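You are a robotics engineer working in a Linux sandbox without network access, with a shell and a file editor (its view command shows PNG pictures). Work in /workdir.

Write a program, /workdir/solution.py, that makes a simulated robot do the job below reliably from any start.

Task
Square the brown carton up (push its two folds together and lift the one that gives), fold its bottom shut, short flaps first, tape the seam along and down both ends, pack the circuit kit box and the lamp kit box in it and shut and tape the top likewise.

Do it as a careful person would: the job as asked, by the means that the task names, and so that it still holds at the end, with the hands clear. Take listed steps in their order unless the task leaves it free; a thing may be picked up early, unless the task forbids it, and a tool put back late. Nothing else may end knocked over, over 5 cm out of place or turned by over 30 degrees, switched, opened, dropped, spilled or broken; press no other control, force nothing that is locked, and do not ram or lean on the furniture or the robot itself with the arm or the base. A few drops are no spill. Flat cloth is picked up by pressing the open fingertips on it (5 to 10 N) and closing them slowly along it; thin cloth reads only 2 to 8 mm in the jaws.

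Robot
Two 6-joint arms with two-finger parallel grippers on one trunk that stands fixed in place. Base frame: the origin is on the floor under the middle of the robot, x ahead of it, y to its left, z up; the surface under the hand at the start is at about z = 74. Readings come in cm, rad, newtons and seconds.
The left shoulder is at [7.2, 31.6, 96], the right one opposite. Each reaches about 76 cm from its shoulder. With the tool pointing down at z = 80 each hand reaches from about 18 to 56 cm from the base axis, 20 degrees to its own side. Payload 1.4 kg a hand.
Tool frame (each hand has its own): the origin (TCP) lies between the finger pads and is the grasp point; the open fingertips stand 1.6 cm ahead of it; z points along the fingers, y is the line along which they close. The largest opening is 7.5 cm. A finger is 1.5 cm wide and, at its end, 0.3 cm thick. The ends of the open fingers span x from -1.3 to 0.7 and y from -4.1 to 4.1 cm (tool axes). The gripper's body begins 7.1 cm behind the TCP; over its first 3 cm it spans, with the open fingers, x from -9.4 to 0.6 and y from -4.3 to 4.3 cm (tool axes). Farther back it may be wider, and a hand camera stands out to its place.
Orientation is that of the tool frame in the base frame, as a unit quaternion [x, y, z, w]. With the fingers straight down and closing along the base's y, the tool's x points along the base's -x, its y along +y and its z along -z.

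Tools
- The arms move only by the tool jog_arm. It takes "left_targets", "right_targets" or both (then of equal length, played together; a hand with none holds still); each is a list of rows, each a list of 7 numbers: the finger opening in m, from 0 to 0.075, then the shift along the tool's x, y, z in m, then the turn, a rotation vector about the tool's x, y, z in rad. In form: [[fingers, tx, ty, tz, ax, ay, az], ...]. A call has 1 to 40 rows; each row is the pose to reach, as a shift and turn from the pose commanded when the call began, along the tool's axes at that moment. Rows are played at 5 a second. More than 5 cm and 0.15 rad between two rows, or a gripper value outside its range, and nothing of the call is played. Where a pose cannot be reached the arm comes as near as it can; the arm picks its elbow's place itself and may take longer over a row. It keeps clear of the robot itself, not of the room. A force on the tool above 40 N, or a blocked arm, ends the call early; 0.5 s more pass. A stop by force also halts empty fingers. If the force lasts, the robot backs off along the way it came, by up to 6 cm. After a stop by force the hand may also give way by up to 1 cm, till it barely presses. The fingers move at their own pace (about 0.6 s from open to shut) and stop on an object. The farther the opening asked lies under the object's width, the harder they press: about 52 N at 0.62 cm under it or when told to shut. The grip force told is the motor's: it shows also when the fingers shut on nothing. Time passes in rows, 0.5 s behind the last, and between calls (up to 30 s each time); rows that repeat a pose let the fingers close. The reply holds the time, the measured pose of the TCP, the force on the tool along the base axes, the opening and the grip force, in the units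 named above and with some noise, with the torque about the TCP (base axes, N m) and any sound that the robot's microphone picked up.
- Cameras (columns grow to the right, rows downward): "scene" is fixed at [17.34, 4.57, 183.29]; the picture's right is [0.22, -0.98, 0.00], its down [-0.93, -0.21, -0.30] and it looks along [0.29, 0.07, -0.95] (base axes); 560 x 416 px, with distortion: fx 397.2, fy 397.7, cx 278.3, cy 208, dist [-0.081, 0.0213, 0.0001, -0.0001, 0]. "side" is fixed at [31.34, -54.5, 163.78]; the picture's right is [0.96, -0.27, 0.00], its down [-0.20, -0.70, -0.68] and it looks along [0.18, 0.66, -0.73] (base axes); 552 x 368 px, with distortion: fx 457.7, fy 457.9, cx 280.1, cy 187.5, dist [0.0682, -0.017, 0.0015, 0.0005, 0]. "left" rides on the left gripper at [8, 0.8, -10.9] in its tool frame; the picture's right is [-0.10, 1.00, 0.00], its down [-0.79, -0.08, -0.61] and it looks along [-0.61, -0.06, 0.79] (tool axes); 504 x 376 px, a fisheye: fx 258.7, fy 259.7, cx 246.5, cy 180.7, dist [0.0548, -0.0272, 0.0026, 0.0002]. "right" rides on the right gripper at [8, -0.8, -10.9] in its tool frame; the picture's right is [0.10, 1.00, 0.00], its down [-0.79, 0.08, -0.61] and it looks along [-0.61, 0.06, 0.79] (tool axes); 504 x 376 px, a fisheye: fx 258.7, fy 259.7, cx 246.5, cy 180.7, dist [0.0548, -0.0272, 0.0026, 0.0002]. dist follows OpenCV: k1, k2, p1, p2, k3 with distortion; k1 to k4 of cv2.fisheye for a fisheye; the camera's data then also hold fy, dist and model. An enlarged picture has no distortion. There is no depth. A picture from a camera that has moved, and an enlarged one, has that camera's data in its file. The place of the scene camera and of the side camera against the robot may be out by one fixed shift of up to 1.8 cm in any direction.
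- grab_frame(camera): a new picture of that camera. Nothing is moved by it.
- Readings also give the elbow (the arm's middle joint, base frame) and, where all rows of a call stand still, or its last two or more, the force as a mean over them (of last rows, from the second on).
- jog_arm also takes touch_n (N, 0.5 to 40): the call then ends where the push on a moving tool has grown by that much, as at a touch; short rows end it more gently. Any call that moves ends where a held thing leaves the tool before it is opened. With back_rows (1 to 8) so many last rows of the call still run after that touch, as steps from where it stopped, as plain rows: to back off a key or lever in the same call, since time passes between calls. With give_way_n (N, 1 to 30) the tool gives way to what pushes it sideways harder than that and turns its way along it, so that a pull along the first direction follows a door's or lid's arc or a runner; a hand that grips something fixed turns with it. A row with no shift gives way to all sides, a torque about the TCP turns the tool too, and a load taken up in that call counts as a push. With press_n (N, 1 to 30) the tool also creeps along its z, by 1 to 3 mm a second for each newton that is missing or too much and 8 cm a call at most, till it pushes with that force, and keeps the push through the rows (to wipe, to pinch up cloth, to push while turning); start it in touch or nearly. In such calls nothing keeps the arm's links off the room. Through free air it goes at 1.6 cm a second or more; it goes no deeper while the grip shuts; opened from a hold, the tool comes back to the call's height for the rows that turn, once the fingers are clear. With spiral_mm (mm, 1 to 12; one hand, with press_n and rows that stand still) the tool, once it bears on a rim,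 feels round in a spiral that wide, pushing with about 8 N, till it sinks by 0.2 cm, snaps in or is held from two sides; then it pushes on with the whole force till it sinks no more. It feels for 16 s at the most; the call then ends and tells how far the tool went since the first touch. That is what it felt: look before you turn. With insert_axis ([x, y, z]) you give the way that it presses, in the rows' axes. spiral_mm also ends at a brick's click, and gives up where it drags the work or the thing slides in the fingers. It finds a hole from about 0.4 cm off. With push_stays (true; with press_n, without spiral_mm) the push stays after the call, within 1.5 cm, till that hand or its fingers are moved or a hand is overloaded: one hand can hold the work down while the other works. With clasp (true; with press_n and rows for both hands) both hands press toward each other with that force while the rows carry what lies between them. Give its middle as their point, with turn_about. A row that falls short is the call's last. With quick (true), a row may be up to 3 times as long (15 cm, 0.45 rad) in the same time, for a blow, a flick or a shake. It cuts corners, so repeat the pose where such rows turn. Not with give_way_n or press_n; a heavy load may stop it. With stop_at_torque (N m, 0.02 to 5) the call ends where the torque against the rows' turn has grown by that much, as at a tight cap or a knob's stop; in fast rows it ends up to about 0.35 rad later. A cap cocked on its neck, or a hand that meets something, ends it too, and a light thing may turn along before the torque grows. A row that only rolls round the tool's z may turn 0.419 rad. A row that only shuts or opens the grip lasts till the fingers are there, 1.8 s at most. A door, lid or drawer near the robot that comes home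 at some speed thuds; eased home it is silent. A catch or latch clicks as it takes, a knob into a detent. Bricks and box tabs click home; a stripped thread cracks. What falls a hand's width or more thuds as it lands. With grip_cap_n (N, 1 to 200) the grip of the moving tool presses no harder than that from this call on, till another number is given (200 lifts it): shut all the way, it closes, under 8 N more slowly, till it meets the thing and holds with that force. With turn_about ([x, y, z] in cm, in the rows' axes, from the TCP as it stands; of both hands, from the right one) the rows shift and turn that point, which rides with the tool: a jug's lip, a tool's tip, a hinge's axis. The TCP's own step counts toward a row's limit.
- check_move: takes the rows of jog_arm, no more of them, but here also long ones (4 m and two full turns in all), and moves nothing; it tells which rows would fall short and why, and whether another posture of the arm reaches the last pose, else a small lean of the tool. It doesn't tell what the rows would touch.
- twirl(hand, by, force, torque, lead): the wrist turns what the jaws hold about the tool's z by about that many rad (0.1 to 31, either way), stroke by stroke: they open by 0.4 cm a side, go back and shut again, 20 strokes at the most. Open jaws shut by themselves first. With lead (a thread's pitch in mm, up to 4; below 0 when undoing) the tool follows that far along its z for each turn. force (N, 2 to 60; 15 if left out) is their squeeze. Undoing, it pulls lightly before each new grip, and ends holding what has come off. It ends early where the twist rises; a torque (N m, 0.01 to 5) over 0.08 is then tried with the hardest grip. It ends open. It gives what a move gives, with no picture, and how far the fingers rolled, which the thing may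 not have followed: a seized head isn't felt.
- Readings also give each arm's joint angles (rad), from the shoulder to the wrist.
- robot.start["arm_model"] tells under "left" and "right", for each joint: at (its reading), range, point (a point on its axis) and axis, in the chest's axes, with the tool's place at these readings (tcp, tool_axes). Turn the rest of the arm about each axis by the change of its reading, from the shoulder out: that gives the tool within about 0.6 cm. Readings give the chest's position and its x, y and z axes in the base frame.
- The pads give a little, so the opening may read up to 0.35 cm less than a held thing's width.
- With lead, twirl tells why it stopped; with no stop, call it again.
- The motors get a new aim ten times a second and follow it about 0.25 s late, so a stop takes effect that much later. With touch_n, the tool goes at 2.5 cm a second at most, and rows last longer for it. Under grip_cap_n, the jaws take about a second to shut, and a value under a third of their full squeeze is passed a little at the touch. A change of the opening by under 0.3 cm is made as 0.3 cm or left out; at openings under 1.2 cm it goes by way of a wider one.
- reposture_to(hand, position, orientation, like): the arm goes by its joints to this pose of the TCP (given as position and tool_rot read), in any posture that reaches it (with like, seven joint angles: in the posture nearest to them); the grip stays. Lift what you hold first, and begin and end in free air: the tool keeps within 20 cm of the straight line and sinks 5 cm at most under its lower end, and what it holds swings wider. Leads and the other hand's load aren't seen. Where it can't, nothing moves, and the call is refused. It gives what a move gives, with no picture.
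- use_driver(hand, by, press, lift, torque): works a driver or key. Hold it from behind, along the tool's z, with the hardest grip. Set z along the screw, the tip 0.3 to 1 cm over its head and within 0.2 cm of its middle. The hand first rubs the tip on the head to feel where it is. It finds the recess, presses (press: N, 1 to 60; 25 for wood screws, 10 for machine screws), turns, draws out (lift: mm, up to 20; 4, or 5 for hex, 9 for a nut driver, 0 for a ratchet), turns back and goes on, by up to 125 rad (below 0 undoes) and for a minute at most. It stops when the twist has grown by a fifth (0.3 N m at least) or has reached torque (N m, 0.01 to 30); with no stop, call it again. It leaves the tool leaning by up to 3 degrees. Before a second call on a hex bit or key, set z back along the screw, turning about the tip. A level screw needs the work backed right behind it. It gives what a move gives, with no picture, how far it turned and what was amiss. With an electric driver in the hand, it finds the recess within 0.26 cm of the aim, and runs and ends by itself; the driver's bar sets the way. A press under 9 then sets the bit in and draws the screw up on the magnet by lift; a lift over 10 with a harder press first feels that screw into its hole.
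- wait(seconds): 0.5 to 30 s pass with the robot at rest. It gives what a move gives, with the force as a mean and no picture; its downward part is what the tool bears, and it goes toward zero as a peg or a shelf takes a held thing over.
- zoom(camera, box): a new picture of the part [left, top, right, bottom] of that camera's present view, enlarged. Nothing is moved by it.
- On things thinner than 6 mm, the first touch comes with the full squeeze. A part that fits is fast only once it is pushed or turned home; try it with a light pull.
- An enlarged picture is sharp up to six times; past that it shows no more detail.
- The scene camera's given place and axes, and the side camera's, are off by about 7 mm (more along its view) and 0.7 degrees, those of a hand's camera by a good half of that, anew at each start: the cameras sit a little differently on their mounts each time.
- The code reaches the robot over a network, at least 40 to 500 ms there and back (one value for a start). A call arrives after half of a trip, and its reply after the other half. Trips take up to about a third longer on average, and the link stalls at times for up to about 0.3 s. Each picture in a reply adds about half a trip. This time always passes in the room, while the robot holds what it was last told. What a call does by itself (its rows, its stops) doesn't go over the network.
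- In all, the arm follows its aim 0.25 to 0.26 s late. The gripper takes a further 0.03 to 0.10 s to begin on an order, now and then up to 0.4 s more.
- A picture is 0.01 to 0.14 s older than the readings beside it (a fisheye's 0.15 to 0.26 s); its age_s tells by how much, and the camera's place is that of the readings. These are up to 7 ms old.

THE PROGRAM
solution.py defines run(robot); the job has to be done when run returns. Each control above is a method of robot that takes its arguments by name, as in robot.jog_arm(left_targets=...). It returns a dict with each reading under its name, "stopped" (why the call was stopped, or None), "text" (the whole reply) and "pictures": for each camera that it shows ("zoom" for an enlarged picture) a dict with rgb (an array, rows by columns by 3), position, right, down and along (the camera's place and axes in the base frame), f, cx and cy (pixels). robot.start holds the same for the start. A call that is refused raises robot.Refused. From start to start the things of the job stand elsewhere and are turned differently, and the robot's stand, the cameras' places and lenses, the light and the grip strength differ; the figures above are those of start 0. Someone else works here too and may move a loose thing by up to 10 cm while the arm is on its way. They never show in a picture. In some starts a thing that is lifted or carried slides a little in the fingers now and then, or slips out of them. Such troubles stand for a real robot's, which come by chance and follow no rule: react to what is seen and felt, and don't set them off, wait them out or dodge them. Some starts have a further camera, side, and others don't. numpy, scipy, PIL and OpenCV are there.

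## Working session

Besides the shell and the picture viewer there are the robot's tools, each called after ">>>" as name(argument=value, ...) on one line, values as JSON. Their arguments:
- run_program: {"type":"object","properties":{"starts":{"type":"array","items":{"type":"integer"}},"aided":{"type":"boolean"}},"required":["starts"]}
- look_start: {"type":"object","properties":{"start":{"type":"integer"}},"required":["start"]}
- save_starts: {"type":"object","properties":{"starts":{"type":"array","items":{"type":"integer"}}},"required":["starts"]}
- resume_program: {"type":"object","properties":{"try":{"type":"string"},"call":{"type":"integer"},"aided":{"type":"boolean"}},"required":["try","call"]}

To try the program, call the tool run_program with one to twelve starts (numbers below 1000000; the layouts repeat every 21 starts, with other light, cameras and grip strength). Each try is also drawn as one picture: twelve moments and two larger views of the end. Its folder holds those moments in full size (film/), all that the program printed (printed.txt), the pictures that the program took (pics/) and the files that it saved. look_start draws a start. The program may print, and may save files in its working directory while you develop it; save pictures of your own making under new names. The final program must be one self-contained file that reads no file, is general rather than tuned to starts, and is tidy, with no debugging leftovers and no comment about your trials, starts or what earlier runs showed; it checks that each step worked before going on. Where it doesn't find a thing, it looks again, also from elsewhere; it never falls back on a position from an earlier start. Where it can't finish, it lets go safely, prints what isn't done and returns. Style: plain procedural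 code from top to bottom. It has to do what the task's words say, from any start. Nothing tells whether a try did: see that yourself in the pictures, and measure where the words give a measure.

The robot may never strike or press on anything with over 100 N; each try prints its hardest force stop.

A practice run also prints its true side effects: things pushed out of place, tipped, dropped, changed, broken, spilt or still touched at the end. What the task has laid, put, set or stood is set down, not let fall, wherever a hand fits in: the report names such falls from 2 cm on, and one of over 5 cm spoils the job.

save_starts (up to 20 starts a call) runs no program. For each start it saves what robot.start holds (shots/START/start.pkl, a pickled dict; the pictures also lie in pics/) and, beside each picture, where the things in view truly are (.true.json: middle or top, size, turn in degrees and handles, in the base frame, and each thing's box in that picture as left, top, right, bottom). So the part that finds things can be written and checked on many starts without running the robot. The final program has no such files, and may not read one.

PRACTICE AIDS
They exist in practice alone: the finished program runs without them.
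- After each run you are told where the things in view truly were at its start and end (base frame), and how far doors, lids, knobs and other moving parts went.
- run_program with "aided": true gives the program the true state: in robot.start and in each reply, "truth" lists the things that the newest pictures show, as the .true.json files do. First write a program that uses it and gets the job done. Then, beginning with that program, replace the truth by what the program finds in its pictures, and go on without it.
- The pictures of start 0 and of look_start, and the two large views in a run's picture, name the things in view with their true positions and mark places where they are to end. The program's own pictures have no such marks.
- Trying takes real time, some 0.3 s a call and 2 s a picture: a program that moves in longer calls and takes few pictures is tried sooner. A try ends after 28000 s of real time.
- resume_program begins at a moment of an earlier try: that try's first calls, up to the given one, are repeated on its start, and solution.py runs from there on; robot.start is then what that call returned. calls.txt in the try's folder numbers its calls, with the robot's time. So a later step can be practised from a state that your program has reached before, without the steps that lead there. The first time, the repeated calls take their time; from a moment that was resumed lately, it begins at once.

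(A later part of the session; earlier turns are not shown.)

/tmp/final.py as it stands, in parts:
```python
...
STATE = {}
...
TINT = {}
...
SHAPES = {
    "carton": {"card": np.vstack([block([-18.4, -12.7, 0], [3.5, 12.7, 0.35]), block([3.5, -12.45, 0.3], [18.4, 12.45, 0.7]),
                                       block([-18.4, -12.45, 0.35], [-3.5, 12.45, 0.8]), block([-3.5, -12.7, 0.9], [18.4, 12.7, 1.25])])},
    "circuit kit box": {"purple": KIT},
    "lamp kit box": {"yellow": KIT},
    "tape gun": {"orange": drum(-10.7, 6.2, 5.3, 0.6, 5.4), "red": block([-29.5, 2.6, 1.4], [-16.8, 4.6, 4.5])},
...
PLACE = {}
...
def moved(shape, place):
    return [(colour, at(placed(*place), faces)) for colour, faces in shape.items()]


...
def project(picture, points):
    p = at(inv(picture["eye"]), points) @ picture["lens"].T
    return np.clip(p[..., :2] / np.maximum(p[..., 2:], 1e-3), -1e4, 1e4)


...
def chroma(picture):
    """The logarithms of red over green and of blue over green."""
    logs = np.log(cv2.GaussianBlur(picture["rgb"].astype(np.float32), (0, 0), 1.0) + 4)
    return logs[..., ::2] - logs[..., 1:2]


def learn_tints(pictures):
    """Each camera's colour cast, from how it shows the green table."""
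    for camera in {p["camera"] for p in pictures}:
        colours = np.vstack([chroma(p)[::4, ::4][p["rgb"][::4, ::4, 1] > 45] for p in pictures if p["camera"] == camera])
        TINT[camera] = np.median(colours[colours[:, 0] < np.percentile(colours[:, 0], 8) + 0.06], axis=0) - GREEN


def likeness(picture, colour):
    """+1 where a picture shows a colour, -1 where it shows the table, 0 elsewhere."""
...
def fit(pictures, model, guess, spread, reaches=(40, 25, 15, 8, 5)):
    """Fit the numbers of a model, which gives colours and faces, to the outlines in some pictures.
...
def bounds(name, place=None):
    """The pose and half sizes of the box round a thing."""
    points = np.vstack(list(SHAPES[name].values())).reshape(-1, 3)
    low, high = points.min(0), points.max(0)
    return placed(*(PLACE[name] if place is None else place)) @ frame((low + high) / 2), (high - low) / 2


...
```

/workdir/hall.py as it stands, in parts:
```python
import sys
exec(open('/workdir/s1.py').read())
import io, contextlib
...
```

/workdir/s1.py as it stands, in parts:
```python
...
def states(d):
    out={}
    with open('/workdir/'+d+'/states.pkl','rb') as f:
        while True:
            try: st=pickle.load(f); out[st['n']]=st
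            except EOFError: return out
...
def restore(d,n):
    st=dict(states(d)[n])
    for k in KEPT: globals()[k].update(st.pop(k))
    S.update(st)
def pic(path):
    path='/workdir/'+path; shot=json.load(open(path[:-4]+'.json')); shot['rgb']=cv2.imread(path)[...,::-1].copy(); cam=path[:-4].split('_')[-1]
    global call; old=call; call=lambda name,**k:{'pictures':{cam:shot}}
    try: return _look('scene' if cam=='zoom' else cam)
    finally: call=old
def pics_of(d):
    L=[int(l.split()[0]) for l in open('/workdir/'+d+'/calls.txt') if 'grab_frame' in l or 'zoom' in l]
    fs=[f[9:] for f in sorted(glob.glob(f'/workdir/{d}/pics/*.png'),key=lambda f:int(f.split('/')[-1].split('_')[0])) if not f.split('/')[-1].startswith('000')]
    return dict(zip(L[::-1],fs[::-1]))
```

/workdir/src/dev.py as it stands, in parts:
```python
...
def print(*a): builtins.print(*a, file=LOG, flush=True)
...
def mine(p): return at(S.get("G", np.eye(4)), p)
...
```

View /workdir/v/a.jpg

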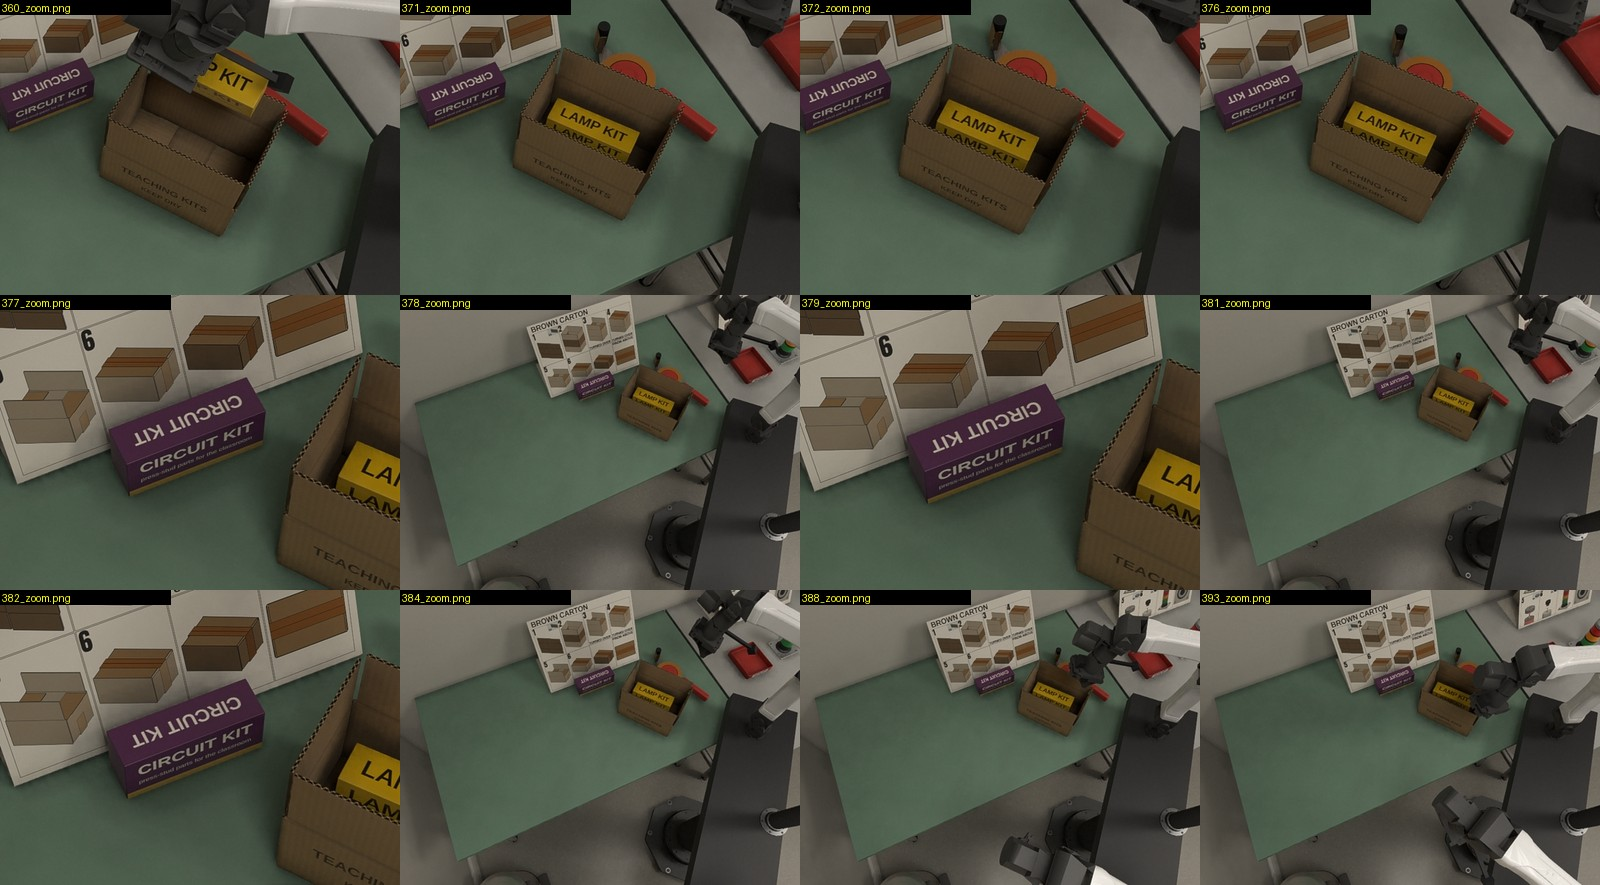

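```bash
cd /workdir && sed -n '1,/^def locate/p' src/sight.py; cat s1.py; cat runs/113_start98/pics/377_zoom.json
```

```text
# ---------------------------------------------------------------- seeing

MOUNT = {camera: np.eye(4) for camera in ("left", "right", "scene")}
TINT = {}
GREEN = np.array([-0.21, -0.145])
COLOUR = {"card": (0.22, -0.33), "yellow": (0.1, -0.9), "purple": (0.4, 0.33), "red": (0.8, -0.1), "orange": (0.35, -0.85)}
WIDE = np.array([[400.0, 0, 560], [0, 400, 340], [0, 0, 1]])
GRID = np.mgrid[15:105:0.5, -75:75:0.5].transpose(1, 2, 0)
PARK = (24, 48, 99, 0, 85, 0)
VIEWS = [(30, 28, 103, -35, 20, -100), (45, 12, 95, -100, 20, -100), (45, 18, 90, -95, 58, 0), (55, 30, 90, 20, 40, -70),
         (27, 17, 90, 15, 60, 25), (48, 15, 95, -5, 20, 100), (45, 12, 90, -40, 20, 100), (25, 20, 90, -10, 80, 90)]
LOOKOUTS = [(33, 42, 103, 10, 72, 0), (36, 28, 103, -20, 72, 0), (33, 18, 103, -45, 72, 0)]


def block(low, high):
    """The six faces of a cuboid."""
    cube = [np.roll([s, a, b], k) for k in range(3) for s in (-1, 1) for a, b in ((-1, -1), (-1, 1), (1, 1), (1, -1))]
    return (np.add(low, high) + np.reshape(cube, (6, 4, 3)) * np.subtract(high, low)) / 2


def drum(x, y, radius, low, high):
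    """The faces of an upright cylinder."""
    half = radius * np.tan(np.pi / 16)
    return np.vstack([at(frame([x, y, 0], rot("z", a)), block([-radius, -half, low], [radius, half, high])) for a in np.arange(0, 180, 22.5)])


KIT = block([-7.95, -2.35, 0], [7.95, 2.35, 6.45])
SHAPES = {
    "carton": {"card": np.vstack([block([-18.4, -12.7, 0], [3.5, 12.7, 0.35]), block([3.5, -12.45, 0.3], [18.4, 12.45, 0.7]),
                                       block([-18.4, -12.45, 0.35], [-3.5, 12.45, 0.8]), block([-3.5, -12.7, 0.9], [18.4, 12.7, 1.25])])},
    "circuit kit box": {"purple": KIT},
    "lamp kit box": {"yellow": KIT},
    "tape gun": {"orange": drum(-10.7, 6.2, 5.3, 0.6, 5.4), "red": block([-29.5, 2.6, 1.4], [-16.8, 4.6, 4.5])},
}
PLACE = {}


def placed(x, y, yaw, z=0.0):
    return frame([x, y, TABLE + z], rot("z", yaw))


def place_of(T):
    return np.array([T[0, 3], T[1, 3], np.degrees(np.arctan2(T[1, 0], T[0, 0]))])


def moved(shape, place):
    return [(colour, at(placed(*place), faces)) for colour, faces in shape.items()]


def mirrored(hand, x, y, z, heading, down, roll):
    """A pose that is written for the left hand, for either hand."""
    side = 1 if hand == "left" else -1
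    return frame([x, side * y, z], tool(side * heading, down, side * roll))


def lens(shot):
    return np.array([[shot["f"], 0, shot["cx"]], [0, shot.get("fy", shot["f"]), shot["cy"]], [0, 0, 1]])


def given_pose(shot):
    return frame(shot["position"], Rotation.from_matrix(np.column_stack([shot["right"], shot["down"], shot["along"]])).as_matrix())


def eye(picture):
    """Where the camera of a picture truly stood."""
    camera = picture["camera"]
    carrier = true_pose(camera, picture["q"]) if camera in HANDS else np.eye(4)
    return carrier @ picture["seat"] @ MOUNT[camera]


def project(picture, points):
    p = at(inv(picture["eye"]), points) @ picture["lens"].T
    return np.clip(p[..., :2] / np.maximum(p[..., 2:], 1e-3), -1e4, 1e4)


def look(camera="scene", centre=None, reach=25.0):
    """A new picture without distortion: of a hand's camera, of the whole scene, or of the scene round a point."""
    if camera in HANDS:
        shot = call("grab_frame", camera=camera)["pictures"][camera]
        rgb = cv2.fisheye.undistortImage(shot["rgb"], lens(shot), np.array(shot["dist"], float), Knew=WIDE, new_size=(1120, 700))
        picture = {"rgb": rgb, "lens": WIDE, "seat": inv(ARM[camera]["read"]) @ given_pose(shot), "q": ARM[camera]["q"]}
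    else:
        whole = STATE["scene"]
        box = size = np.array([0, 0, *whole["size"]])
        if centre is not None:
            middle = project({"eye": given_pose(whole), "lens": lens(whole)}, centre)
            half = whole["f"] * reach / np.linalg.norm(np.subtract(centre, whole["position"]))
            middle = np.clip(middle, half / 2, size[2:] - half / 2)
            box = np.clip(np.r_[middle - half, middle + half], 0, np.tile(size[2:], 2))
        shot = call("zoom", camera=camera, box=[int(b) for b in box])["pictures"]["zoom"]
        picture = {"rgb": shot["rgb"], "lens": lens(shot), "seat": given_pose(shot)}
    picture["camera"] = camera
    picture["eye"] = eye(picture)
    return picture


def chroma(picture):
    """The logarithms of red over green and of blue over green."""
    logs = np.log(cv2.GaussianBlur(picture["rgb"].astype(np.float32), (0, 0), 1.0) + 4)
    return logs[..., ::2] - logs[..., 1:2]


def learn_tints(pictures):
    """Each camera's colour cast, from how it shows the green table."""
    for camera in {p["camera"] for p in pictures}:
        colours = np.vstack([chroma(p)[::4, ::4][p["rgb"][::4, ::4, 1] > 45] for p in pictures if p["camera"] == camera])
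        TINT[camera] = np.median(colours[colours[:, 0] < np.percentile(colours[:, 0], 8) + 0.06], axis=0) - GREEN


def likeness(picture, colour):
    """+1 where a picture shows a colour, -1 where it shows the table, 0 elsewhere."""
    if colour not in picture:
        axis = np.array(COLOUR[colour]) - GREEN
        x = chroma(picture) - np.float32(TINT[picture["camera"]] + GREEN)
        along, beside = x @ np.float32(axis / (axis @ axis)), x @ np.float32(unit([axis[1], -axis[0]]))
        near = (np.abs(beside) < 0.11 + 0.12 * np.clip(along, 0, 2) * np.linalg.norm(axis)) & (along < 2) & (picture["rgb"].max(2) > 12)
        picture[colour] = np.rint(127 * np.clip(2 * along - 1, -1, 1) * near).astype(np.int8)
    return picture[colour] * np.float32(1 / 127)


def sample(picture, colour, points):
    """The likeness to a colour that a picture shows at a two-dimensional array of points."""
    return cv2.remap(likeness(picture, colour), project(picture, points).astype(np.float32), None, cv2.INTER_LINEAR)


def top_view(picture, colour, height):
    return sample(picture, colour, np.dstack([GRID, np.full(GRID.shape[:2], TABLE + height)]))


def search(pictures, shape, yaws):
    """The places on the table where the footprint of a shape suits the pictures best, the best first, each turned well
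    apart from the others."""
    views = {colour: sum(top_view(p, colour, 0.7 * faces[..., 2].max()) for p in pictures) for colour, faces in shape.items()}
    found, places = [], []
    for yaw in yaws:
        score = 0
        for colour, faces in moved(shape, (0, 0, yaw)):
            inside = np.zeros((129, 129), np.float32)
            for quad in faces:
                cv2.fillConvexPoly(inside, np.rint(2 * quad[:, 1::-1] + 64).astype(np.int32), 1)
            ring = cv2.dilate(inside, np.ones((9, 9))) - inside
            score = score + cv2.filter2D(views[colour], -1, inside / inside.sum() - 0.5 * ring / ring.sum(), borderType=cv2.BORDER_CONSTANT)
        found.append((score.max(), *GRID.reshape(-1, 2)[score.argmax()], yaw))
    for _, *place in sorted(found, reverse=True):
        if all(abs(place[2] - other[2]) > 25 for other in places):
            places.append(np.array(place))
    return places[:5]


def dots(faces):
    """Points along the sides of faces."""
    s = np.linspace(0.05, 0.95, 10)[:, None, None, None]
    return (faces * (1 - s) + np.roll(faces, -1, axis=1) * s).reshape(-1, 3)


def outline(picture, colour, faces, reach):
    """The dots of some faces that are seen on their outline, the outward normals there, how far out the outline is seen
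    (in pixels) and how many dots nothing else hides."""
    corners, points = project(picture, faces), project(picture, dots(faces))
    size = np.array(picture["rgb"].shape[1::-1])
    ahead = (at(inv(picture["eye"]), faces)[..., 2] > 3).all(1)
    mask = np.zeros(size[::-1], np.float32)
    for quad in corners[ahead]:
        cv2.fillConvexPoly(mask, (16 * quad).astype(np.int32), 1, shift=4)
    side = np.roll(corners, -1, axis=1) - corners
    normal = side[..., ::-1] * [1, -1] / (np.linalg.norm(side, axis=2, keepdims=True) + 1e-9)
    normal *= np.sign((normal * (corners - corners.mean(1, keepdims=True))).sum(2, keepdims=True)) * ahead[:, None, None]
    normal = np.tile(normal.reshape(-1, 2), (10, 1))

    def profile(image, index, steps):
        xy = (points[index, None] + normal[index, None] * steps[:, None]).astype(np.float32)
        return cv2.remap(image, xy, None, cv2.INTER_LINEAR) if len(index) else xy[..., 0]

    index = np.flatnonzero(((points > 2) & (points < size - 3)).all(1) & normal.any(1))
    index = index[profile(mask, index, np.array([1.5, 5.0])).max(1) < 0.3]
    index = index[np.unique((points[index] // 7) @ [1, 1000], return_index=True)[1]]
    sums = np.pad(profile(likeness(picture, colour), index, np.arange(-reach - 5, reach + 5) + 0.5).cumsum(1), ((0, 0), (1, 0)))
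    inner, outer = sums[:, 5:-5] - sums[:, :-10], sums[:, 10:] - sums[:, 5:-5]
    best = (inner - outer - 0.02 * np.abs(np.arange(-reach, reach + 1))).argmax(1)
    plain = (np.abs(sums[:, reach + 4] - sums[:, reach]) > 2.2) & (np.abs(sums[:, reach + 10] - sums[:, reach + 6]) > 2.2)
    inner, outer = inner[np.arange(len(best)), best], outer[np.arange(len(best)), best]
    seen = (inner > 1.8) & (outer < -1.8)
    return index[seen], normal[index[seen]], (best - reach + (inner + outer) / 2)[seen], np.sum(seen | plain)


def fit(pictures, model, guess, spread, reaches=(40, 25, 15, 8, 5)):
    """Fit the numbers of a model, which gives colours and faces, to the outlines in some pictures.

    Gives the numbers, their uncertainties and the share of the outlines that is seen where the model has it.
    """
    values, spread = np.array(guess, float), np.array(spread, float)

    def across(values, found):
        points = [dots(faces) for _, faces in model(values)]
        return np.concatenate([(project(p, P[f[0]]) * f[1]).sum(1) for (p, P), f in zip(itertools.product(pictures, points), found)])

    for reach in reaches:
        found = [outline(p, *part, reach) for p, part in itertools.product(pictures, model(values))]
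        off, now = np.concatenate([f[2] for f in found]), across(values, found)
        J = 100 * np.array([across(values + d, found) - now for d in np.diag(spread / 100)]).T
        change = np.zeros(len(values))
        for _ in range(5):
            weighted = J.T * 0.15 / ((reach / 5) ** 2 + (off - J @ change) ** 2)
            doubt = np.linalg.inv(weighted @ J + np.eye(len(values)))
            change = doubt @ (weighted @ off - (values - guess) / spread)
        values += change * spread
    model(values)
    return values, np.sqrt(np.diag(doubt)) * spread, np.sum(np.abs(off - J @ change) < 2.5) / max(1, sum(f[3] for f in found))


def locate(pictures, shape, *guesses):
import os
_src=''.join(open('/workdir/src/'+f).read() for f in open('/workdir/src/ORDER').read().split()); os.chdir('/tmp'); exec(_src)
import builtins; print=builtins.print
def states(d):
    out={}
    with open('/workdir/'+d+'/states.pkl','rb') as f:
        while True:
            try: st=pickle.load(f); out[st['n']]=st
            except EOFError: return out
def rechroma(pics):
    for p in pics:
        logs=np.log(cv2.GaussianBlur(p["rgb"].astype(np.float32), (0, 0), 1.0) + 4); p['chroma']=logs[..., ::2] - logs[..., 1:2]
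def overlay(pics,parts,out='/workdir/v/a.jpg',cols=4,w=400):
    ims=[]
    for p in pics:
        im=np.clip(p['rgb'][...,::-1]*1.3,0,255).astype(np.uint8).copy()
        for c,f in parts:
            i,n,o,_=outline(p,c,f,10); xy=project(p,dots(f))[i]
            for a,b,d in zip(xy,n,o): cv2.line(im,tuple(a.astype(int)),tuple((a+b*d*4).astype(int)),(255,0,0),2); cv2.circle(im,tuple(a.astype(int)),2,(255,255,255),-1)
        ims.append(cv2.resize(im,(w,w*3//4),interpolation=cv2.INTER_AREA))
    ims+= [ims[0]*0]*(-len(ims)%cols)
    cv2.imwrite(out,np.vstack([np.hstack(ims[i:i+cols]) for i in range(0,len(ims),cols)]))
def true_places(truth):
    c=truth['brown carton']; y=np.radians(c['yaw']); g=truth['red tape gun']
    return np.array([[c['centre'][0]+7.5*np.cos(y),c['centre'][1]+7.5*np.sin(y),c['yaw']]]+[(*truth[n]['centre'][:2],truth[n]['yaw']) for n in ('circuit kit box','lamp kit box')]+[[*at(placed(*g['centre'][:2],g['yaw']),[14.15,-5.2,0])[:2],g['yaw']]])
import json,glob
def restore(d,n):
    st=dict(states(d)[n])
    for k in KEPT: globals()[k].update(st.pop(k))
    S.update(st)
def pic(path):
    path='/workdir/'+path; shot=json.load(open(path[:-4]+'.json')); shot['rgb']=cv2.imread(path)[...,::-1].copy(); cam=path[:-4].split('_')[-1]
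    global call; old=call; call=lambda name,**k:{'pictures':{cam:shot}}
    try: return _look('scene' if cam=='zoom' else cam)
    finally: call=old
def pics_of(d):
    L=[int(l.split()[0]) for l in open('/workdir/'+d+'/calls.txt') if 'grab_frame' in l or 'zoom' in l]
    fs=[f[9:] for f in sorted(glob.glob(f'/workdir/{d}/pics/*.png'),key=lambda f:int(f.split('/')[-1].split('_')[0])) if not f.split('/')[-1].startswith('000')]
    return dict(zip(L[::-1],fs[::-1]))
{"position": [44.67, 31.24, 183.98], "right": [-0.9374, -0.3481, 0.0], "down": [-0.3188, 0.8585, -0.4016], "along": [0.1398, -0.3765, -0.9158], "f": 1651.5, "cx": 284.8, "cy": 510.3, "age_s": 0.031}
```

```bash
cd /workdir && sed -n '/^def take_stock/,$p' src/sight.py; sed -n '/^PITCHES/,$p' src/pack.py; cat src/dev.py
```

```text
def take_stock(hands=HANDS):
    """Find again each loose thing of whose colour more shows beside its place than before; tell whether one has been moved."""
    if DRY: return False #D
    picture, before = look(), dict(PLACE)
    for name in sorted(PLACE.keys() - {"carton"}):
        if shown_beside(picture, name) > 20 + STATE["beside"].get(name, 0):
            print(f"[{S['n']}] strayed", name, shown_beside(picture, name)) #D
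            with contextlib.suppress(Stuck):
                find(name, hands)
                STATE["beside"][name] = shown_beside(picture, name)
    return any((np.abs(PLACE[name] - place) > [1.5, 1.5, 8]).any() for name, place in before.items())


def calibrate():
    """Find the things, and the errors of the arms and cameras, by looking at the things from many sides."""
    names = ["carton", "circuit kit box", "lamp kit box"]
    park(*HANDS)
    for _ in range(3):
        pictures = [look()]
        learn_tints(pictures)
        for name in names:
            pictures.append(look("scene", find(name)[:3, 3], 26 if name == "carton" else 16))
        for views in zip(VIEWS, VIEWS[::-1]):
            move(**{hand: swing(hand, ARM[hand]["aim"], mirrored(hand, *view), 6) for hand, view in zip(HANDS, views)}, step=4.5, turn=0.14, hold=2)
            pictures += [look(hand) for hand in HANDS]
        park(*HANDS)
        before = [PLACE[name] for name in names]
        if max(np.abs(at(find(name), [8, 0, 0]) - at(placed(*place), [8, 0, 0])).max() for name, place in zip(names, before)) > 0.6:
            continue
        learn_tints(pictures)
        share = adjust(pictures, names)
        for hand, arm in ARM.items():
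            arm.update(pose=true_pose(hand, arm["q"]), aim=true_pose(hand, joints(hand, arm["sent"])[0]))
        if share > 0.5:
            gun = locate(pictures, SHAPES["tape gun"], search(pictures, SHAPES["tape gun"], range(-180, 180, 6))[0])
            PLACE["tape gun"] = gun if gun is not None else place_of(find("tape gun"))
            survey(pictures[0])
            return
    raise Stuck("the cameras do not agree on where the things are")


def begin(robot):
    whole = robot.start["pictures"]["scene"]
    STATE.update(robot=robot, packed=[], beside={}, scene={**whole, "rgb": None, "size": whole["rgb"].shape[1::-1]})
    note(robot.start)
    for hand in HANDS:
        adopt(hand, ARM[hand]["read"])
        ARM[hand]["grip"] = ARM[hand]["gap"]
PITCHES = (88, 78, 68)


def in_carton(C, hand, pitch, across, height, tilt=0.0):
    """A hand that reaches into the open carton with its whole length inside the flaps."""
    k = SIGN[hand]
    return C @ frame([-k * (0.45 + 0.16 * (90 - pitch)), across, height + 4.3], rot("x", tilt) @ tool(90 + 90 * k, pitch))


def way_in(C, hand, pitch, side):
    """From over the flaps down to the floor of the carton, on one side of it."""
    lower = ((0.5, 12, 10), (0.5, 7, 3), (1.5, 3, 5), (3.6, 0.6, 10)) if side > 0 else ((-1, 12, 5), (-2.6, 8, -4), (-2.8, 4, -7), (-2.8, 0.5, -7))
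    return [in_carton(C, hand, pitch, *way) for way in ((2, 19.7, 24), *lower)]


def packing_ease(C, hand, pitch, least=-np.inf):
    return ease(hand, [way_in(C, hand, pitch, side)[i] for i, side in ((0, 1), (1, -1), (2, -1))], 5, [], least)


def packing_grasp(name, place, hands, least=-np.inf):
    """The best hand, pitch and grasp for taking a box from a place into the carton, and its ease."""
    A, others = placed(*place), obstacles(name)

    def grasp(pitch, flip):
        return kit_grasp(flip, pitch, 0.16 * (90 - pitch) - 0.5)

    def score(option, worst):
        hand, pitch, flip = option
        return min(hands[hand, pitch], ease(hand, [frame(z * UP) @ A @ grasp(pitch, flip) for z in (0, 5)], 7.5, others, max(worst, least)))

    (hand, pitch, flip), easy = choose([((90 - pitch) / 20, (hand, pitch, flip)) for hand, pitch in hands for flip in (0, 180)], score)
    return hand, pitch, grasp(pitch, flip), easy


def seen_inside(name, hand, pitch):
    """Look into the carton from afar and from a hand over it; gives the points at the height of a packed box's top,
    in the carton's frame, where that box's colour is seen."""
    C, (colour,) = placed(*PLACE["carton"]), SHAPES[name]
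    grid = np.mgrid[-11:11:0.5, -7.5:7.5:0.5, 6.9:7].transpose(1, 2, 3, 0)[:, :, 0]
    pictures = [look_at("carton")]
    travel(**{hand: (way_in(C, hand, pitch, 1)[0], 0)})
    pictures.append(look(hand))
    park(hand)
    if DRY: return np.zeros((300, 2)) #D
    for p in pictures: found = grid[sample(p, colour, at(C, grid)) > 0.3][:, :2]; print("  inside", name, len(found), f1(np.percentile(found, [3, 97], axis=0).T.ravel()) if len(found) else "") #D
    return grid[np.max([sample(picture, colour, at(C, grid)) for picture in pictures], axis=0) > 0.3][:, :2]


def carry_over(hand, goal):
    """Lift a box and bring it over the flaps, coming in from the side at their height; tell whether it got there."""
    start, held = ARM[hand]["aim"], ARM[hand]["held"]
    high, others = raised(hand, start, 20), obstacles(held["name"])
    side = np.sign(joints(hand, start)[0][0] - joints(hand, goal)[0][0])

    def route(deg):
        beside = aside(hand, goal, side * deg)
        return [raised(hand, start, 8), high] + swing(hand, high, beside, 8) + swing(hand, beside, goal, 5)

    def score(deg, _):
        return 8 * min(1.5, *(min(distance(at(T @ inv(held["grasp"]), dots(KIT)), others), clear(hand, T, 5, others)) for T in route(deg)[1:-3]))

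    deg, _ = choose([(deg / 30, deg) for deg in (10, 20, 30, 40, 50)], score)
    print("carry", deg, "margin", round(_)) #D
    return not move(**{hand: route(deg)}, step=2.5, turn=0.09, hold=1, fresh=True)


def put_in(hand, pitch, side):
    """Set the box that a hand holds down in the carton; if it meets something there, put it back on the table."""
    if not carry_over(hand, frame(UP) @ way_in(placed(*PLACE["carton"]), hand, pitch, side)[0]):
        put_back(hand)
        park(hand)
        return
    track()
    way = way_in(placed(*PLACE["carton"]), hand, pitch, side)
    for i, T in enumerate(way):
        stopped = move(**{hand: T}, step=1, turn=0.05, hold=1, learn=[hand])
        show("in" if i else "over", [hand]); snap() #D
        if stopped or miss(hand)[2] > 1.3:
            move(**{hand: way[:i][::-1] + [frame(UP) @ way[0]]}, step=1, turn=0.05, fresh=True)
            move(**{hand: swing(hand, ARM[hand]["aim"], aside(hand, ARM[hand]["aim"], -35 * SIGN[hand]))})
            put_back(hand)
            break
    else:
        move(**{hand: frame(-0.5 * UP) @ way[-1]}, step=0.5, hold=1, learn=[hand])
        ARM[hand].update(load=(0.0, np.zeros(3)), held=None)
        STATE.update(busy=None, width=0) #D
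        move(**{hand: (ARM[hand]["aim"], 6.2)}, hold=3)
        show("let go", [hand]); snap() #D
        move(**{hand: [way[-1] @ frame([0, 0, -5]), (way[1], 3), (way[0], 0)]}, step=1.5, fresh=True, grip_cap_n=200)
    park(hand)


def pack():
    side, tried = 1, 0
    slide(packing_place(tried))
    for _ in range(14):
        left = [name for name in KITS if name not in STATE["packed"]]
        if not left:
            return
        see_flaps(0, (0, 0))
        C = placed(*PLACE["carton"])
        hands = {(hand, pitch): packing_ease(C, hand, pitch) for hand in HANDS for pitch in PITCHES}
        hands = {key: easy for key, easy in hands.items() if easy > min(3, max(hands.values()) - 1)}
        for name in left:
            find(name)
        left.sort(key=lambda name: -packing_grasp(name, PLACE[name], hands)[3])
        name, enough = left[0], min(8, max(hands.values()))
        hand, pitch, grasp, easy = packing_grasp(name, PLACE[name], hands)
        print("pack", name, hand, pitch, "margin", round(easy), [(h[0], p, round(e)) for (h, p), e in hands.items()]) #D
        if easy < min(2, enough - 1):
            if not any(shift_kit(name, lambda name, spot: max(0, enough - packing_grasp(name, spot, hands)[3]), 5 - 5 * tried) for name in left):
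                tried += 1
                slide(packing_place(tried))
        elif take_kit(hand, name, grasp):
            try:
                put_in(hand, pitch, side)
            except Dropped:
                after_drop(hand)
            see_flaps(0, (0, 0))
            inside = seen_inside(name, hand, pitch)
            if len(inside) > 100:
                side = -1 if np.median(inside[:, 1]) >= 0 else 1
                STATE["packed"].append(name)
                del PLACE[name]
    raise Stuck("the kit boxes could not be packed")


def standing_room(place, others):
    """How well the standing carton fits on the table at a place, and past the other things on its way there."""
    feet = [rim(blend(placed(*PLACE["carton"], 2), placed(*place, 2), s), 11.2, 7.7) for s in (0.35, 0.7, 1)]
    return min(2 * room(feet[-1]) + 10, 4 * distance(feet[-1], others), 4 * distance(np.vstack(feet), others) + 6)


def folding_place(also=lambda place, least: 12):
    """Where the standing carton is best placed for its short flaps and for what else is to be done there, and how good that is."""
    others, now = obstacles("carton"), PLACE["carton"]

    def score(place, least):
        W, worst = deck(place), standing_room(place, others)
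        for hand in HANDS:
            if worst > least:
                worst = min(worst, ease(hand, [on_short(W, hand, a)[0] for a in (-25, 90, 120)], 0, others, least))
        if worst > least:
            worst = min(worst, ease("right", [in_corner(W, 9, 9, 30, 7.5, 1.3)[0], in_corner(W, 6, 0, 48, 0, 0.3)[0]], 5, others, least))
        return min(worst, also(place, least)) if worst > least else worst

    options = [(4 + np.hypot(x - now[0], y - now[1]) / 10 + abs(yaw + 95) / 15, (x, y, yaw))
               for x in range(38, 53) for y in range(-22, 13, 2) for yaw in range(-125, -64, 10)]
    place, worst = choose([(0, tuple(now))] + options, score)
    print("fold at", f1(place), "margin", round(worst, 1)) #D
    return np.array(place, float), worst


def packing_place(tried):
    """At first a place where the left hand can pack; failing that, places for the right hand that leave room to fetch
    boxes now on the left and now on the right."""
    if not tried:
        place, worst = folding_place(lambda place, least: packing_ease(placed(*place), "left", 78, least))
        if worst > 3:
            return place
    others = obstacles("carton")
    options = [(abs(y + (34, 12)[tried % 2]) / 2 + abs(x - 44) / 4 + abs(yaw + 180) / 20, (x, y, yaw))
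               for x in range(38, 53, 2) for y in range(-40, -10, 2) for yaw in range(-200, -149, 10)]
    return np.array(choose(options, lambda place, least: min(standing_room(place, others), packing_ease(placed(*place), "right", 78, least)))[0], float)


import time, pickle, builtins, os
np.set_printoptions(precision=2, suppress=True, linewidth=150)
LOG = open("log.txt", "a"); DRY = bool(os.environ.get("DRY"))
def print(*a): builtins.print(*a, file=LOG, flush=True)
PICS = False; S = STATE; KEPT = ("ARM", "MOUNT", "TINT", "PLACE", "SHAPES")
def f1(v, n=1): return ",".join(f"{x:.{n}f}" for x in v)
def seen(r):
    if "truth" in r:
        S.setdefault("truth", {}).update({t["name"]: t for t in r["truth"]})
        if r.get("pictures"): S["seen"] = {t["name"] for t in r["truth"]}
_begin, _call, _play, _find, _calibrate, _look = begin, call, play, find, calibrate, look
def begin(robot):
    if RESUME:
        import base64
        st = pickle.loads(base64.b64decode(RESUME))
        for k in KEPT: globals()[k].update(st.pop(k))
        for k in list(PLACE):
            if k not in st["placed"]: del PLACE[k]
        S.update(st, robot=robot); S.setdefault("beside", {})
        if not DRY: note(robot.start)
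    else: S.update(n=0); _begin(robot)
    seen(robot.start); watch(robot.start)
def watch(r):
    if DRY: return
    for t in r.get("truth", []):
        n = t["name"].replace("red ", "")
        if n not in ("tape gun", "circuit kit box", "lamp kit box", "brown carton", "carton leaflet", "scrap tray"): continue
        c = np.array(t["centre"]); h = next((h for h in HANDS if (ARM[h].get("held") or {}).get("name") == n), None)
        if h: c = at(inv(ARM[h]["pose"]), mine(c))
        old = S.setdefault("watch", {}).get(n); key = h or "-"
        if old and old[0] == key:
            d = np.linalg.norm(c - old[1])
            if d < (1.3 if h else 1.0): continue
            if n == "brown carton" and abs(c[2] - old[1][2]) > 3 and S.get("step") not in (1, 2, 5): print(f"[{S['n']}] ** carton tipped")
            if h or n != "brown carton" or min(np.linalg.norm(ARM[k]["pose"][:3, 3] - c) for k in HANDS) > 28 and d > 2:
                if n not in S.get("packed", []) or h: print(f"[{S['n']}] ** {n} {'slid in hand' if h else 'moved'} {f1(c - old[1])} tilt {t.get('tilt')}")
        S["watch"][n] = (key, c)
def record():
    with open("states.pkl", "ab") as f: pickle.dump({**{k: v for k, v in S.items() if k != "robot"}, **{k: globals()[k] for k in KEPT}, "placed": list(PLACE)}, f)
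def call(name, **kw):
    record(); S["n"] += 1
    r = _call(name, **kw); seen(r); watch(r)
    for h in HANDS:
        if h + "_ft_torque" in r: ARM[h]["torque"] = np.array(r[h + "_ft_torque"])
    if r.get("heard") and "rip" not in str(r["heard"]): print(f"[{S['n']}] heard", r["heard"])
    if r.get("stopped") and "as was asked" not in r["stopped"]: print(f"[{S['n']}] STOP", r["stopped"][:150])
    return r
def play(path, options):
    for h, rows in path.items():
        m = min(margin(h, r["aim"]) for r in rows); c = min(clear(h, r["aim"], r["grip"], [b for n in PLACE if n not in ("carton", S.get("busy")) for b in boxes_of(n)]) for r in rows)
        if m < 1 or c < 0.3: print(f"!! [{S['n']}] {h} margin {m:.1f} clear {c:.1f}", np.degrees(reading_for(h, min((r["aim"] for r in rows), key=lambda T: margin(h, T)))[0]).round())
    n = len(next(iter(path.values())))
    g = min(hand_gap(a["sent"], b["sent"], a["grip"], b["grip"]) for a, b in zip(*(path.get(h, [ARM[h]] * n) for h in HANDS)))
    if g < 3.1: print(f"!! [{S['n']}] hands {g:.1f}")
    return _play(path, options)
def find(name, hands=HANDS):
    if DRY: return placed(*PLACE[name])
    n = S["n"]; old = PLACE.get(name); T = _find(name, hands)
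    if S["n"] - n > 1 and old is not None: print(f"[{S['n']}] find {name} took {S['n'] - n} calls", f1(old), "->", f1(PLACE[name]))
    return T
_locate = locate
def locate(p, s, *g): return np.array(g[0], float) if DRY else _locate(p, s, *g)
def look(*a, **k): return None if DRY else _look(*a, **k)
def calibrate():
    if DRY:
        L = pickle.load(open("/workdir/layouts.pkl", "rb"))[int(os.environ["DRY"]) % 21]; PLACE.update(L["places"]); S["room"] = L["room"]; park(*HANDS); return
    _calibrate(); print(f"[{S['n']}] calibrated", *(f1(np.degrees(ARM[h]["zero"])) for h in HANDS), *map(f1, PLACE.values()))
    if "brown carton back wall" in S.get("truth", {}):
        b = S["truth"]["brown carton back wall"]; y = np.degrees(np.arctan2(b["axis"][1], b["axis"][0])) + 90
        S["G"] = placed(*PLACE["carton"]) @ frame([7.5, 0, 0], rot("z", .55)) @ inv(placed(*b["centre"][:2], y))
def mine(p): return at(S.get("G", np.eye(4)), p)
def show(tag="", hands=HANDS):
    out = f"[{S['n']}] {tag} "
    for h in hands:
        h = {"l": "left", "r": "right"}.get(h, h); a = ARM[h]
        out += f"{h[0].upper()} {f1(a['pose'][:3,3])} e{f1(miss(h))}/{np.degrees(apart(a['pose'],a['aim'])[1]):.0f} F{f1(a['force'],0)} g{a['gap']:.1f} "
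    print(out)
def parts(tag=""):
    T = S.get("truth", {})
    if "brown carton" not in T: return
    g = lambda n: f"{T['brown carton ' + n]['now']:.0f}" if 'brown carton ' + n in S.get("seen", T) else "-"
    c = T["brown carton"]
    print(f"[{S['n']}] {tag}", f"c {f1(cframe()[0])} y{c['yaw']:.0f} t{c['tilt']}", "wall", g("right wall"), g("left wall"),
          *(e[0] + "(lrfb) " + " ".join(g(f"{s} {e} flap") for s in ("left", "right", "front", "back")) for e in ("bottom", "top")))
def cframe():
    a, b = S["truth"]["brown carton"], S["truth"]["brown carton back wall"]
    return mine((np.array(a["centre"]) + b["centre"]) / 2), a["yaw"]
def snap(tag="", P=None, rad=24):
    if DRY: return
    if PICS: look("scene", bounds("carton")[0][:3, 3] if P is None else P, rad)
    parts(tag)
def gun_true(W):
    g = S["truth"]["red tape gun"]; c, h = (at(inv(W), mine(p)) for p in (g["centre"], g["handles"][0]))
    d = h - c; l = np.degrees(np.arctan2(d[0], d[2])) - 9.8; G = gun_at(np.eye(4), 0, 0, l)
    r = c - at(G, [-14.15, 5.2, 0]); r[1] = c[1] - d[1] * 14.15 / 9.3
    m = inv(deck()) @ ARM["right"]["pose"] @ inv(STATE["grasp"])
    return f"roller true {f1(r)} l{l:.0f} read {f1(m[:3,3])} l{np.degrees(np.arctan2(-m[0,0],-m[2,0])):.0f}"
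def glook(tag, cam=None, s=-11, rad=10):
    if DRY: return
    W = deck()
    if PICS: look("scene", at(W, [0, 0, 3]), 26)
    if "red tape gun" not in S.get("truth", {}): print(f"[{S['n']}] {tag} {f1(roller(W))}", S["heard"][S.get("told", 0):]); S["told"] = len(S["heard"]); return
    if cam and PICS: look2(cam, at(W, [s, 0, -2]), rad)
    c, y = cframe(); V = placed(*c[:2], y, S["top"]); V = V if V[:3, 0] @ W[:3, 0] > 0 else V @ frame([0, 0, 0], rot("z", 180))
    print(f"[{S['n']}] {tag} {gun_true(V)} F{f1(ARM['right']['force'] @ W[:3, :3], 0)} dc{f1(at(inv(W), c)[:2])} z{c[2]:.1f} y{y:.0f}", S["heard"][S.get("told", 0):]); S["told"] = len(S["heard"])
def look2(cam, P, rad):
    if DRY: return
    w = SIDE0 or S["robot"].start.get("pictures", {}).get("side")
    if not w: return
    m = project({"eye": given_pose(w), "lens": lens(w)}, P); h = w["f"] * rad / np.linalg.norm(np.subtract(P, w["position"]))
    try: call("zoom", camera="side", box=[int(v) for v in np.clip(np.r_[m - h, m + h], 0, [552, 368] * 2)])
    except S["robot"].Refused: pass
```

```bash
cd /workdir && cat > /tmp/k1.py <<'E'
exec(open('/workdir/s1.py').read())
d='runs/113_start98'
fs=sorted(glob.glob(f'/workdir/{d}/pics/*zoom.png'))
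first=pic(fs[0][9:].replace('',''))if 0 else None
STATE['scene']={**json.load(open(f'/workdir/{d}/pics/000_scene.json')),'size':(560,416)} if os.path.exists(f'/workdir/{d}/pics/000_scene.json') else None
print([f.split('/')[-1] for f in fs[:6]], STATE['scene'])
p0=pic(fs[0][9:]); learn_tints([p0]); print(TINT)
for n in (377,379,382):
    p=pic(f'{d}/pics/{n}_zoom.png')
    for g in ([69.7,-34.9,45],[70.5,-34,42]):
        print(n,fit([p],lambda v:moved(SHAPES['circuit kit box'],v),g,[5,5,15]))
L=likeness(p,'purple')
c=chroma(p)-TINT['scene']
for nm,(x,y) in dict(leaflet=(230,80),table=(300,330),top=(330,130),side=(330,205),cardpic=(220,120)).items(): print(nm,c[y,x],p['rgb'][y,x],L[y,x])
cv2.imwrite('/workdir/v/a.jpg',np.hstack([p['rgb'][...,::-1],cv2.cvtColor((127+127*L).astype(np.uint8),cv2.COLOR_GRAY2BGR)]))
E
python3 /tmp/k1.py
```

```text
['002_zoom.png', '003_zoom.png', '005_zoom.png', '006_zoom.png', '007_zoom.png', '008_zoom.png'] {'position': [44.67, 31.24, 183.98], 'right': [-0.9374, -0.3481, 0.0], 'down': [-0.3188, 0.8585, -0.4016], 'along': [0.1398, -0.3765, -0.9158], 'f': 443.3, 'cx': 278.3, 'cy': 208.0, 'fy': 443.9, 'dist': [-0.081, 0.0213, 0.0001, -0.0001, 0], 'model': 'radial', 'age_s': 0.016, 'size': (560, 416)}
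{'scene': array([ 0.03, -0.05])}
377 (array([ 71.69, -36.67,  44.66]), array([0.45, 0.66, 7.42]), np.float64(1.0))
377 (array([ 71.72, -36.72,  43.91]), array([0.52, 0.78, 9.06]), np.float64(1.0))
379 (array([ 71.69, -36.69,  44.84]), array([0.52, 0.78, 8.52]), np.float64(1.0))
379 (array([ 71.72, -36.74,  44.2 ]), array([0.5 , 0.75, 8.32]), np.float64(1.0))
382 (array([ 71.68, -36.68,  45.04]), array([0.53, 0.79, 8.72]), np.float64(1.0))
382 (array([ 71.74, -36.75,  43.75]), array([0.48, 0.76, 8.3 ]), np.float64(1.0))
leaflet [ 0.03 -0.06] [146 138 123] -0.37795275
table [-0.2  -0.14] [67 81 67] -0.96850395
top [0.35 0.25] [57 33 45] 0.7637795
side [0.18 0.11] [47 35 38] 0.18897638
cardpic [ 0.11 -0.17] [98 85 67] 0.0
```

View /workdir/v/a.jpg

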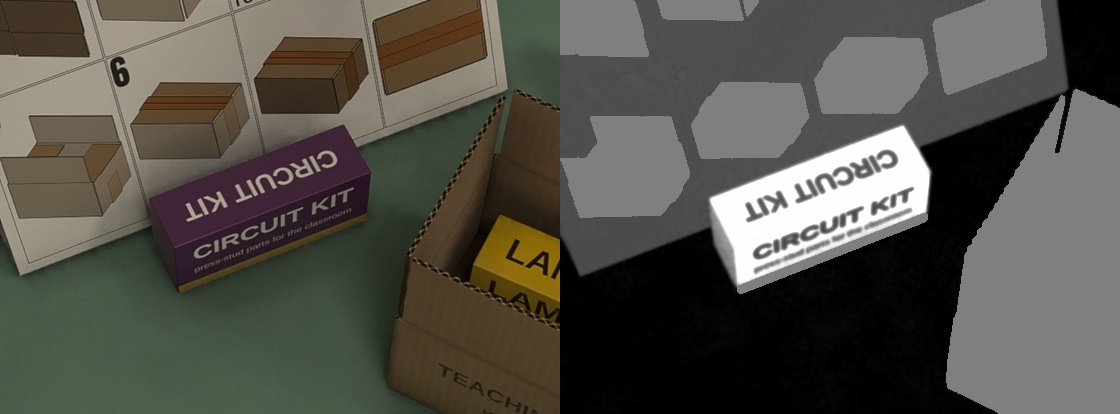

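```bash
cd /workdir && cat > /tmp/k2.py <<'E'
exec(open('/workdir/s1.py').read())
def stark(picture, shape, cut=0.0):
    return {**picture, **{c: np.where(likeness(picture, c) > cut, picture[c], -127).astype(np.int8) for c in shape}}
d='runs/113_start98'
fs=sorted(glob.glob(f'/workdir/{d}/pics/*zoom.png'))
STATE['scene']={**json.load(open(f'/workdir/{d}/pics/000_scene.json')),'size':(560,416)}
p0=pic(fs[0][9:]); learn_tints([p0])
sh=SHAPES['circuit kit box']
for n in (377,379,382):
    p=pic(f'{d}/pics/{n}_zoom.png')
    for g in ([69.7,-34.9,45],[70.5,-34,42]):
        print(n,fit([stark(p,sh)],lambda v:moved(sh,v),g,[5,5,15]))
# compare on earlier runs
res={}
for d in sorted(glob.glob('/workdir/runs/11[12]_start*')):
    d=d[9:]; st=states(d); P=pics_of(d)
    n0=next(n for n in sorted(st) if st[n].get('step',0)>=1)
    restore(d,n0)
    zs=[(n,f) for n,f in sorted(P.items()) if 'zoom' in f and n<n0]
    for name in ('circuit kit box','lamp kit box','tape gun'):
        sh=SHAPES[name]
        for n,f in zs[-4:]:
            p=pic(f); xy=project(p,bounds(name)[0][:3,3])
            if not (80<xy[0]<480 and 80<xy[1]<340): continue
            a=fit([p],lambda v:moved(sh,v),PLACE[name],[5,5,15]); b=fit([stark(p,sh)],lambda v:moved(sh,v),PLACE[name]+[1,1,4],[5,5,15])
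            res.setdefault(name,[]).append(np.r_[b[0]-PLACE[name],b[1],b[2],a[0]-PLACE[name],a[1],a[2]])
for k,v in res.items():
    v=np.array(v); print(k,len(v)); print(' stark med',np.median(abs(v[:,:7]),0),'max',abs(v[:,:6]).max(0),'min share',np.sort(v[:,6])[:6]); print(' strict med',np.median(abs(v[:,7:]),0),'max',abs(v[:,7:13]).max(0),'min share',np.sort(v[:,13])[:6])
E
time python3 /tmp/k2.py
```

```text
377 (array([ 71.67, -36.58,  45.  ]), array([0.06, 0.07, 0.85]), np.float64(0.6428571428571429))
377 (array([ 71.67, -36.58,  44.99]), array([0.06, 0.07, 0.88]), np.float64(0.625))
379 (array([ 71.67, -36.58,  45.01]), array([0.06, 0.07, 0.86]), np.float64(0.6590909090909091))
379 (array([ 71.67, -36.58,  45.  ]), array([0.06, 0.07, 0.86]), np.float64(0.6444444444444445))
382 (array([ 71.67, -36.58,  45.02]), array([0.06, 0.07, 0.86]), np.float64(0.6444444444444445))
382 (array([ 71.67, -36.58,  45.  ]), array([0.06, 0.07, 0.86]), np.float64(0.6444444444444445))
circuit kit box 50
 stark med [0.03 0.05 0.24 0.06 0.06 0.74 0.68] max [0.89 0.85 4.32 0.39 0.28 2.64] min share [0.47 0.55 0.55 0.56 0.57 0.57]
 strict med [0.01 0.02 0.26 0.06 0.06 0.68 1.  ] max [0.11 0.33 1.34 0.3  0.25 2.79] min share [0.65 0.66 0.67 0.69 0.71 0.73]
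lamp kit box 54
 stark med [0.02 0.02 0.21 0.05 0.05 0.5  1.  ] max [0.17 0.19 0.69 0.18 0.24 2.26] min share [0.73 0.74 0.75 0.76 0.76 0.77]
 strict med [0.02 0.02 0.09 0.05 0.05 0.53 1.  ] max [0.19 0.17 1.15 0.2  0.26 2.49] min share [0.66 0.77 0.8  0.81 0.84 0.86]
tape gun 10
 stark med [0.1  0.28 0.28 0.1  0.21 0.68 0.88] max [0.24 0.49 1.13 0.21 0.48 1.41] min share [0.84 0.86 0.87 0.87 0.87 0.88]
 strict med [0.07 0.15 0.21 0.13 0.2  0.6  1.  ] max [0.3  0.24 0.63 0.27 0.47 1.34] min share [0.98 0.98 0.98 0.98 1.   1.  ]
real	0m18.336s
user	0m15.691s
sys	0m2.543s
```

```bash
cd /workdir && python3 - <<'E'
s=open('/tmp/k2.py').read()
a=s.index('def stark'); b=s.index("d='runs/113")
s=s[:a]+'''def stark(picture, shape):
    grey = np.linalg.norm(chroma(picture) - TINT[picture["camera"]], axis=2) < 0.16
    return {**picture, **{colour: np.where(grey, -127, 127 * likeness(picture, colour)).astype(np.int8) for colour in shape}}
'''+s[b:]
open('/tmp/k3.py','w').write(s)
E
python3 /tmp/k3.py
cat > /tmp/k4.py <<'E'
exec(open('/workdir/s1.py').read())
# colour of the leaflet in many starts
for d in sorted(glob.glob('/workdir/runs/11[12]_start*')):
    d=d[9:]; st=states(d); P=pics_of(d)
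    n0=next(n for n in sorted(st) if st[n].get('step',0)>=1)
    restore(d,n0)
    p=pic([f for n,f in sorted(P.items()) if 'zoom' in f][0])
    t=S['truth'].get('carton leaflet')
    if not t: print(d,list(S['truth'])[-4:]); continue
    xy=project(p,mine(t['centre'])).astype(int); c=(chroma(p)-TINT['scene'])[max(0,xy[1]-25):xy[1]+25,max(0,xy[0]-25):xy[0]+25].reshape(-1,2); g=p['rgb'][max(0,xy[1]-25):xy[1]+25,max(0,xy[0]-25):xy[0]+25,1].ravel()
    if len(g): print(d,np.median(c[g>np.percentile(g,65)],0))
E
python3 /tmp/k4.py
```

```text
377 (array([ 71.67, -36.57,  45.  ]), array([0.06, 0.07, 0.87]), np.float64(0.7878787878787878))
377 (array([ 71.67, -36.57,  44.99]), array([0.06, 0.07, 0.87]), np.float64(0.7878787878787878))
379 (array([ 71.66, -36.57,  45.08]), array([0.06, 0.07, 0.87]), np.float64(0.7837837837837838))
379 (array([ 71.66, -36.57,  45.05]), array([0.06, 0.07, 0.87]), np.float64(0.7837837837837838))
382 (array([ 71.67, -36.57,  45.1 ]), array([0.06, 0.07, 0.88]), np.float64(0.7631578947368421))
382 (array([ 71.67, -36.57,  45.08]), array([0.06, 0.07, 0.88]), np.float64(0.7631578947368421))
circuit kit box 50
 stark med [0.03 0.04 0.26 0.06 0.06 0.72 0.76] max [0.91 2.73 4.36 0.34 0.26 2.46] min share [0.55 0.57 0.58 0.61 0.62 0.62]
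 strict med [0.01 0.02 0.26 0.06 0.06 0.68 1.  ] max [0.11 0.33 1.34 0.3  0.25 2.79] min share [0.65 0.66 0.67 0.69 0.71 0.73]
lamp kit box 54
 stark med [0.02 0.02 0.08 0.05 0.05 0.53 1.  ] max [0.15 0.18 1.08 0.19 0.26 2.49] min share [0.74 0.8  0.81 0.84 0.86 0.87]
 strict med [0.02 0.02 0.09 0.05 0.05 0.53 1.  ] max [0.19 0.17 1.15 0.2  0.26 2.49] min share [0.66 0.77 0.8  0.81 0.84 0.86]
tape gun 10
 stark med [0.05 0.17 0.25 0.11 0.2  0.61 0.99] max [0.25 0.24 0.65 0.24 0.45 1.3 ] min share [0.98 0.98 0.98 0.98 0.98 1.  ]
 strict med [0.07 0.15 0.21 0.13 0.2  0.6  1.  ] max [0.3  0.24 0.63 0.27 0.47 1.34] min share [0.98 0.98 0.98 0.98 1.   1.  ]
runs/111_start66 ['brown carton left top flap', 'red tape gun', 'scrap tray', 'brown carton']
runs/111_start67 [ 0.02 -0.05]
runs/111_start77 [ 0.02 -0.06]
runs/111_start78 ['brown carton back top flap', 'brown carton right top flap', 'brown carton front top flap', 'scrap tray']
runs/111_start79 [ 0.02 -0.06]
runs/111_start80 [ 0.02 -0.05]
runs/111_start81 [ 0.01 -0.05]
runs/111_start82 [ 0.02 -0.06]
runs/111_start83 [ 0.02 -0.05]
runs/111_start84 [ 0.02 -0.06]
runs/111_start85 [ 0.02 -0.06]
runs/112_start86 [ 0.02 -0.05]
runs/112_start87 ['brown carton front top flap', 'brown carton left top flap', 'red tape gun', 'scrap tray']
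runs/112_start88 [ 0.02 -0.05]
runs/112_start89 ['brown carton right top flap', 'brown carton front top flap', 'brown carton left top flap', 'red tape gun']
runs/112_start90 [ 0.02 -0.05]
runs/112_start91 ['brown carton right top flap', 'brown carton left top flap', 'brown carton front top flap', 'scrap tray']
runs/112_start92 [ 0.01 -0.05]
runs/112_start93 [ 0.02 -0.06]
runs/112_start94 [ 0.02 -0.05]
runs/112_start95 [ 0.02 -0.05]
runs/112_start96 [ 0.02 -0.06]
```

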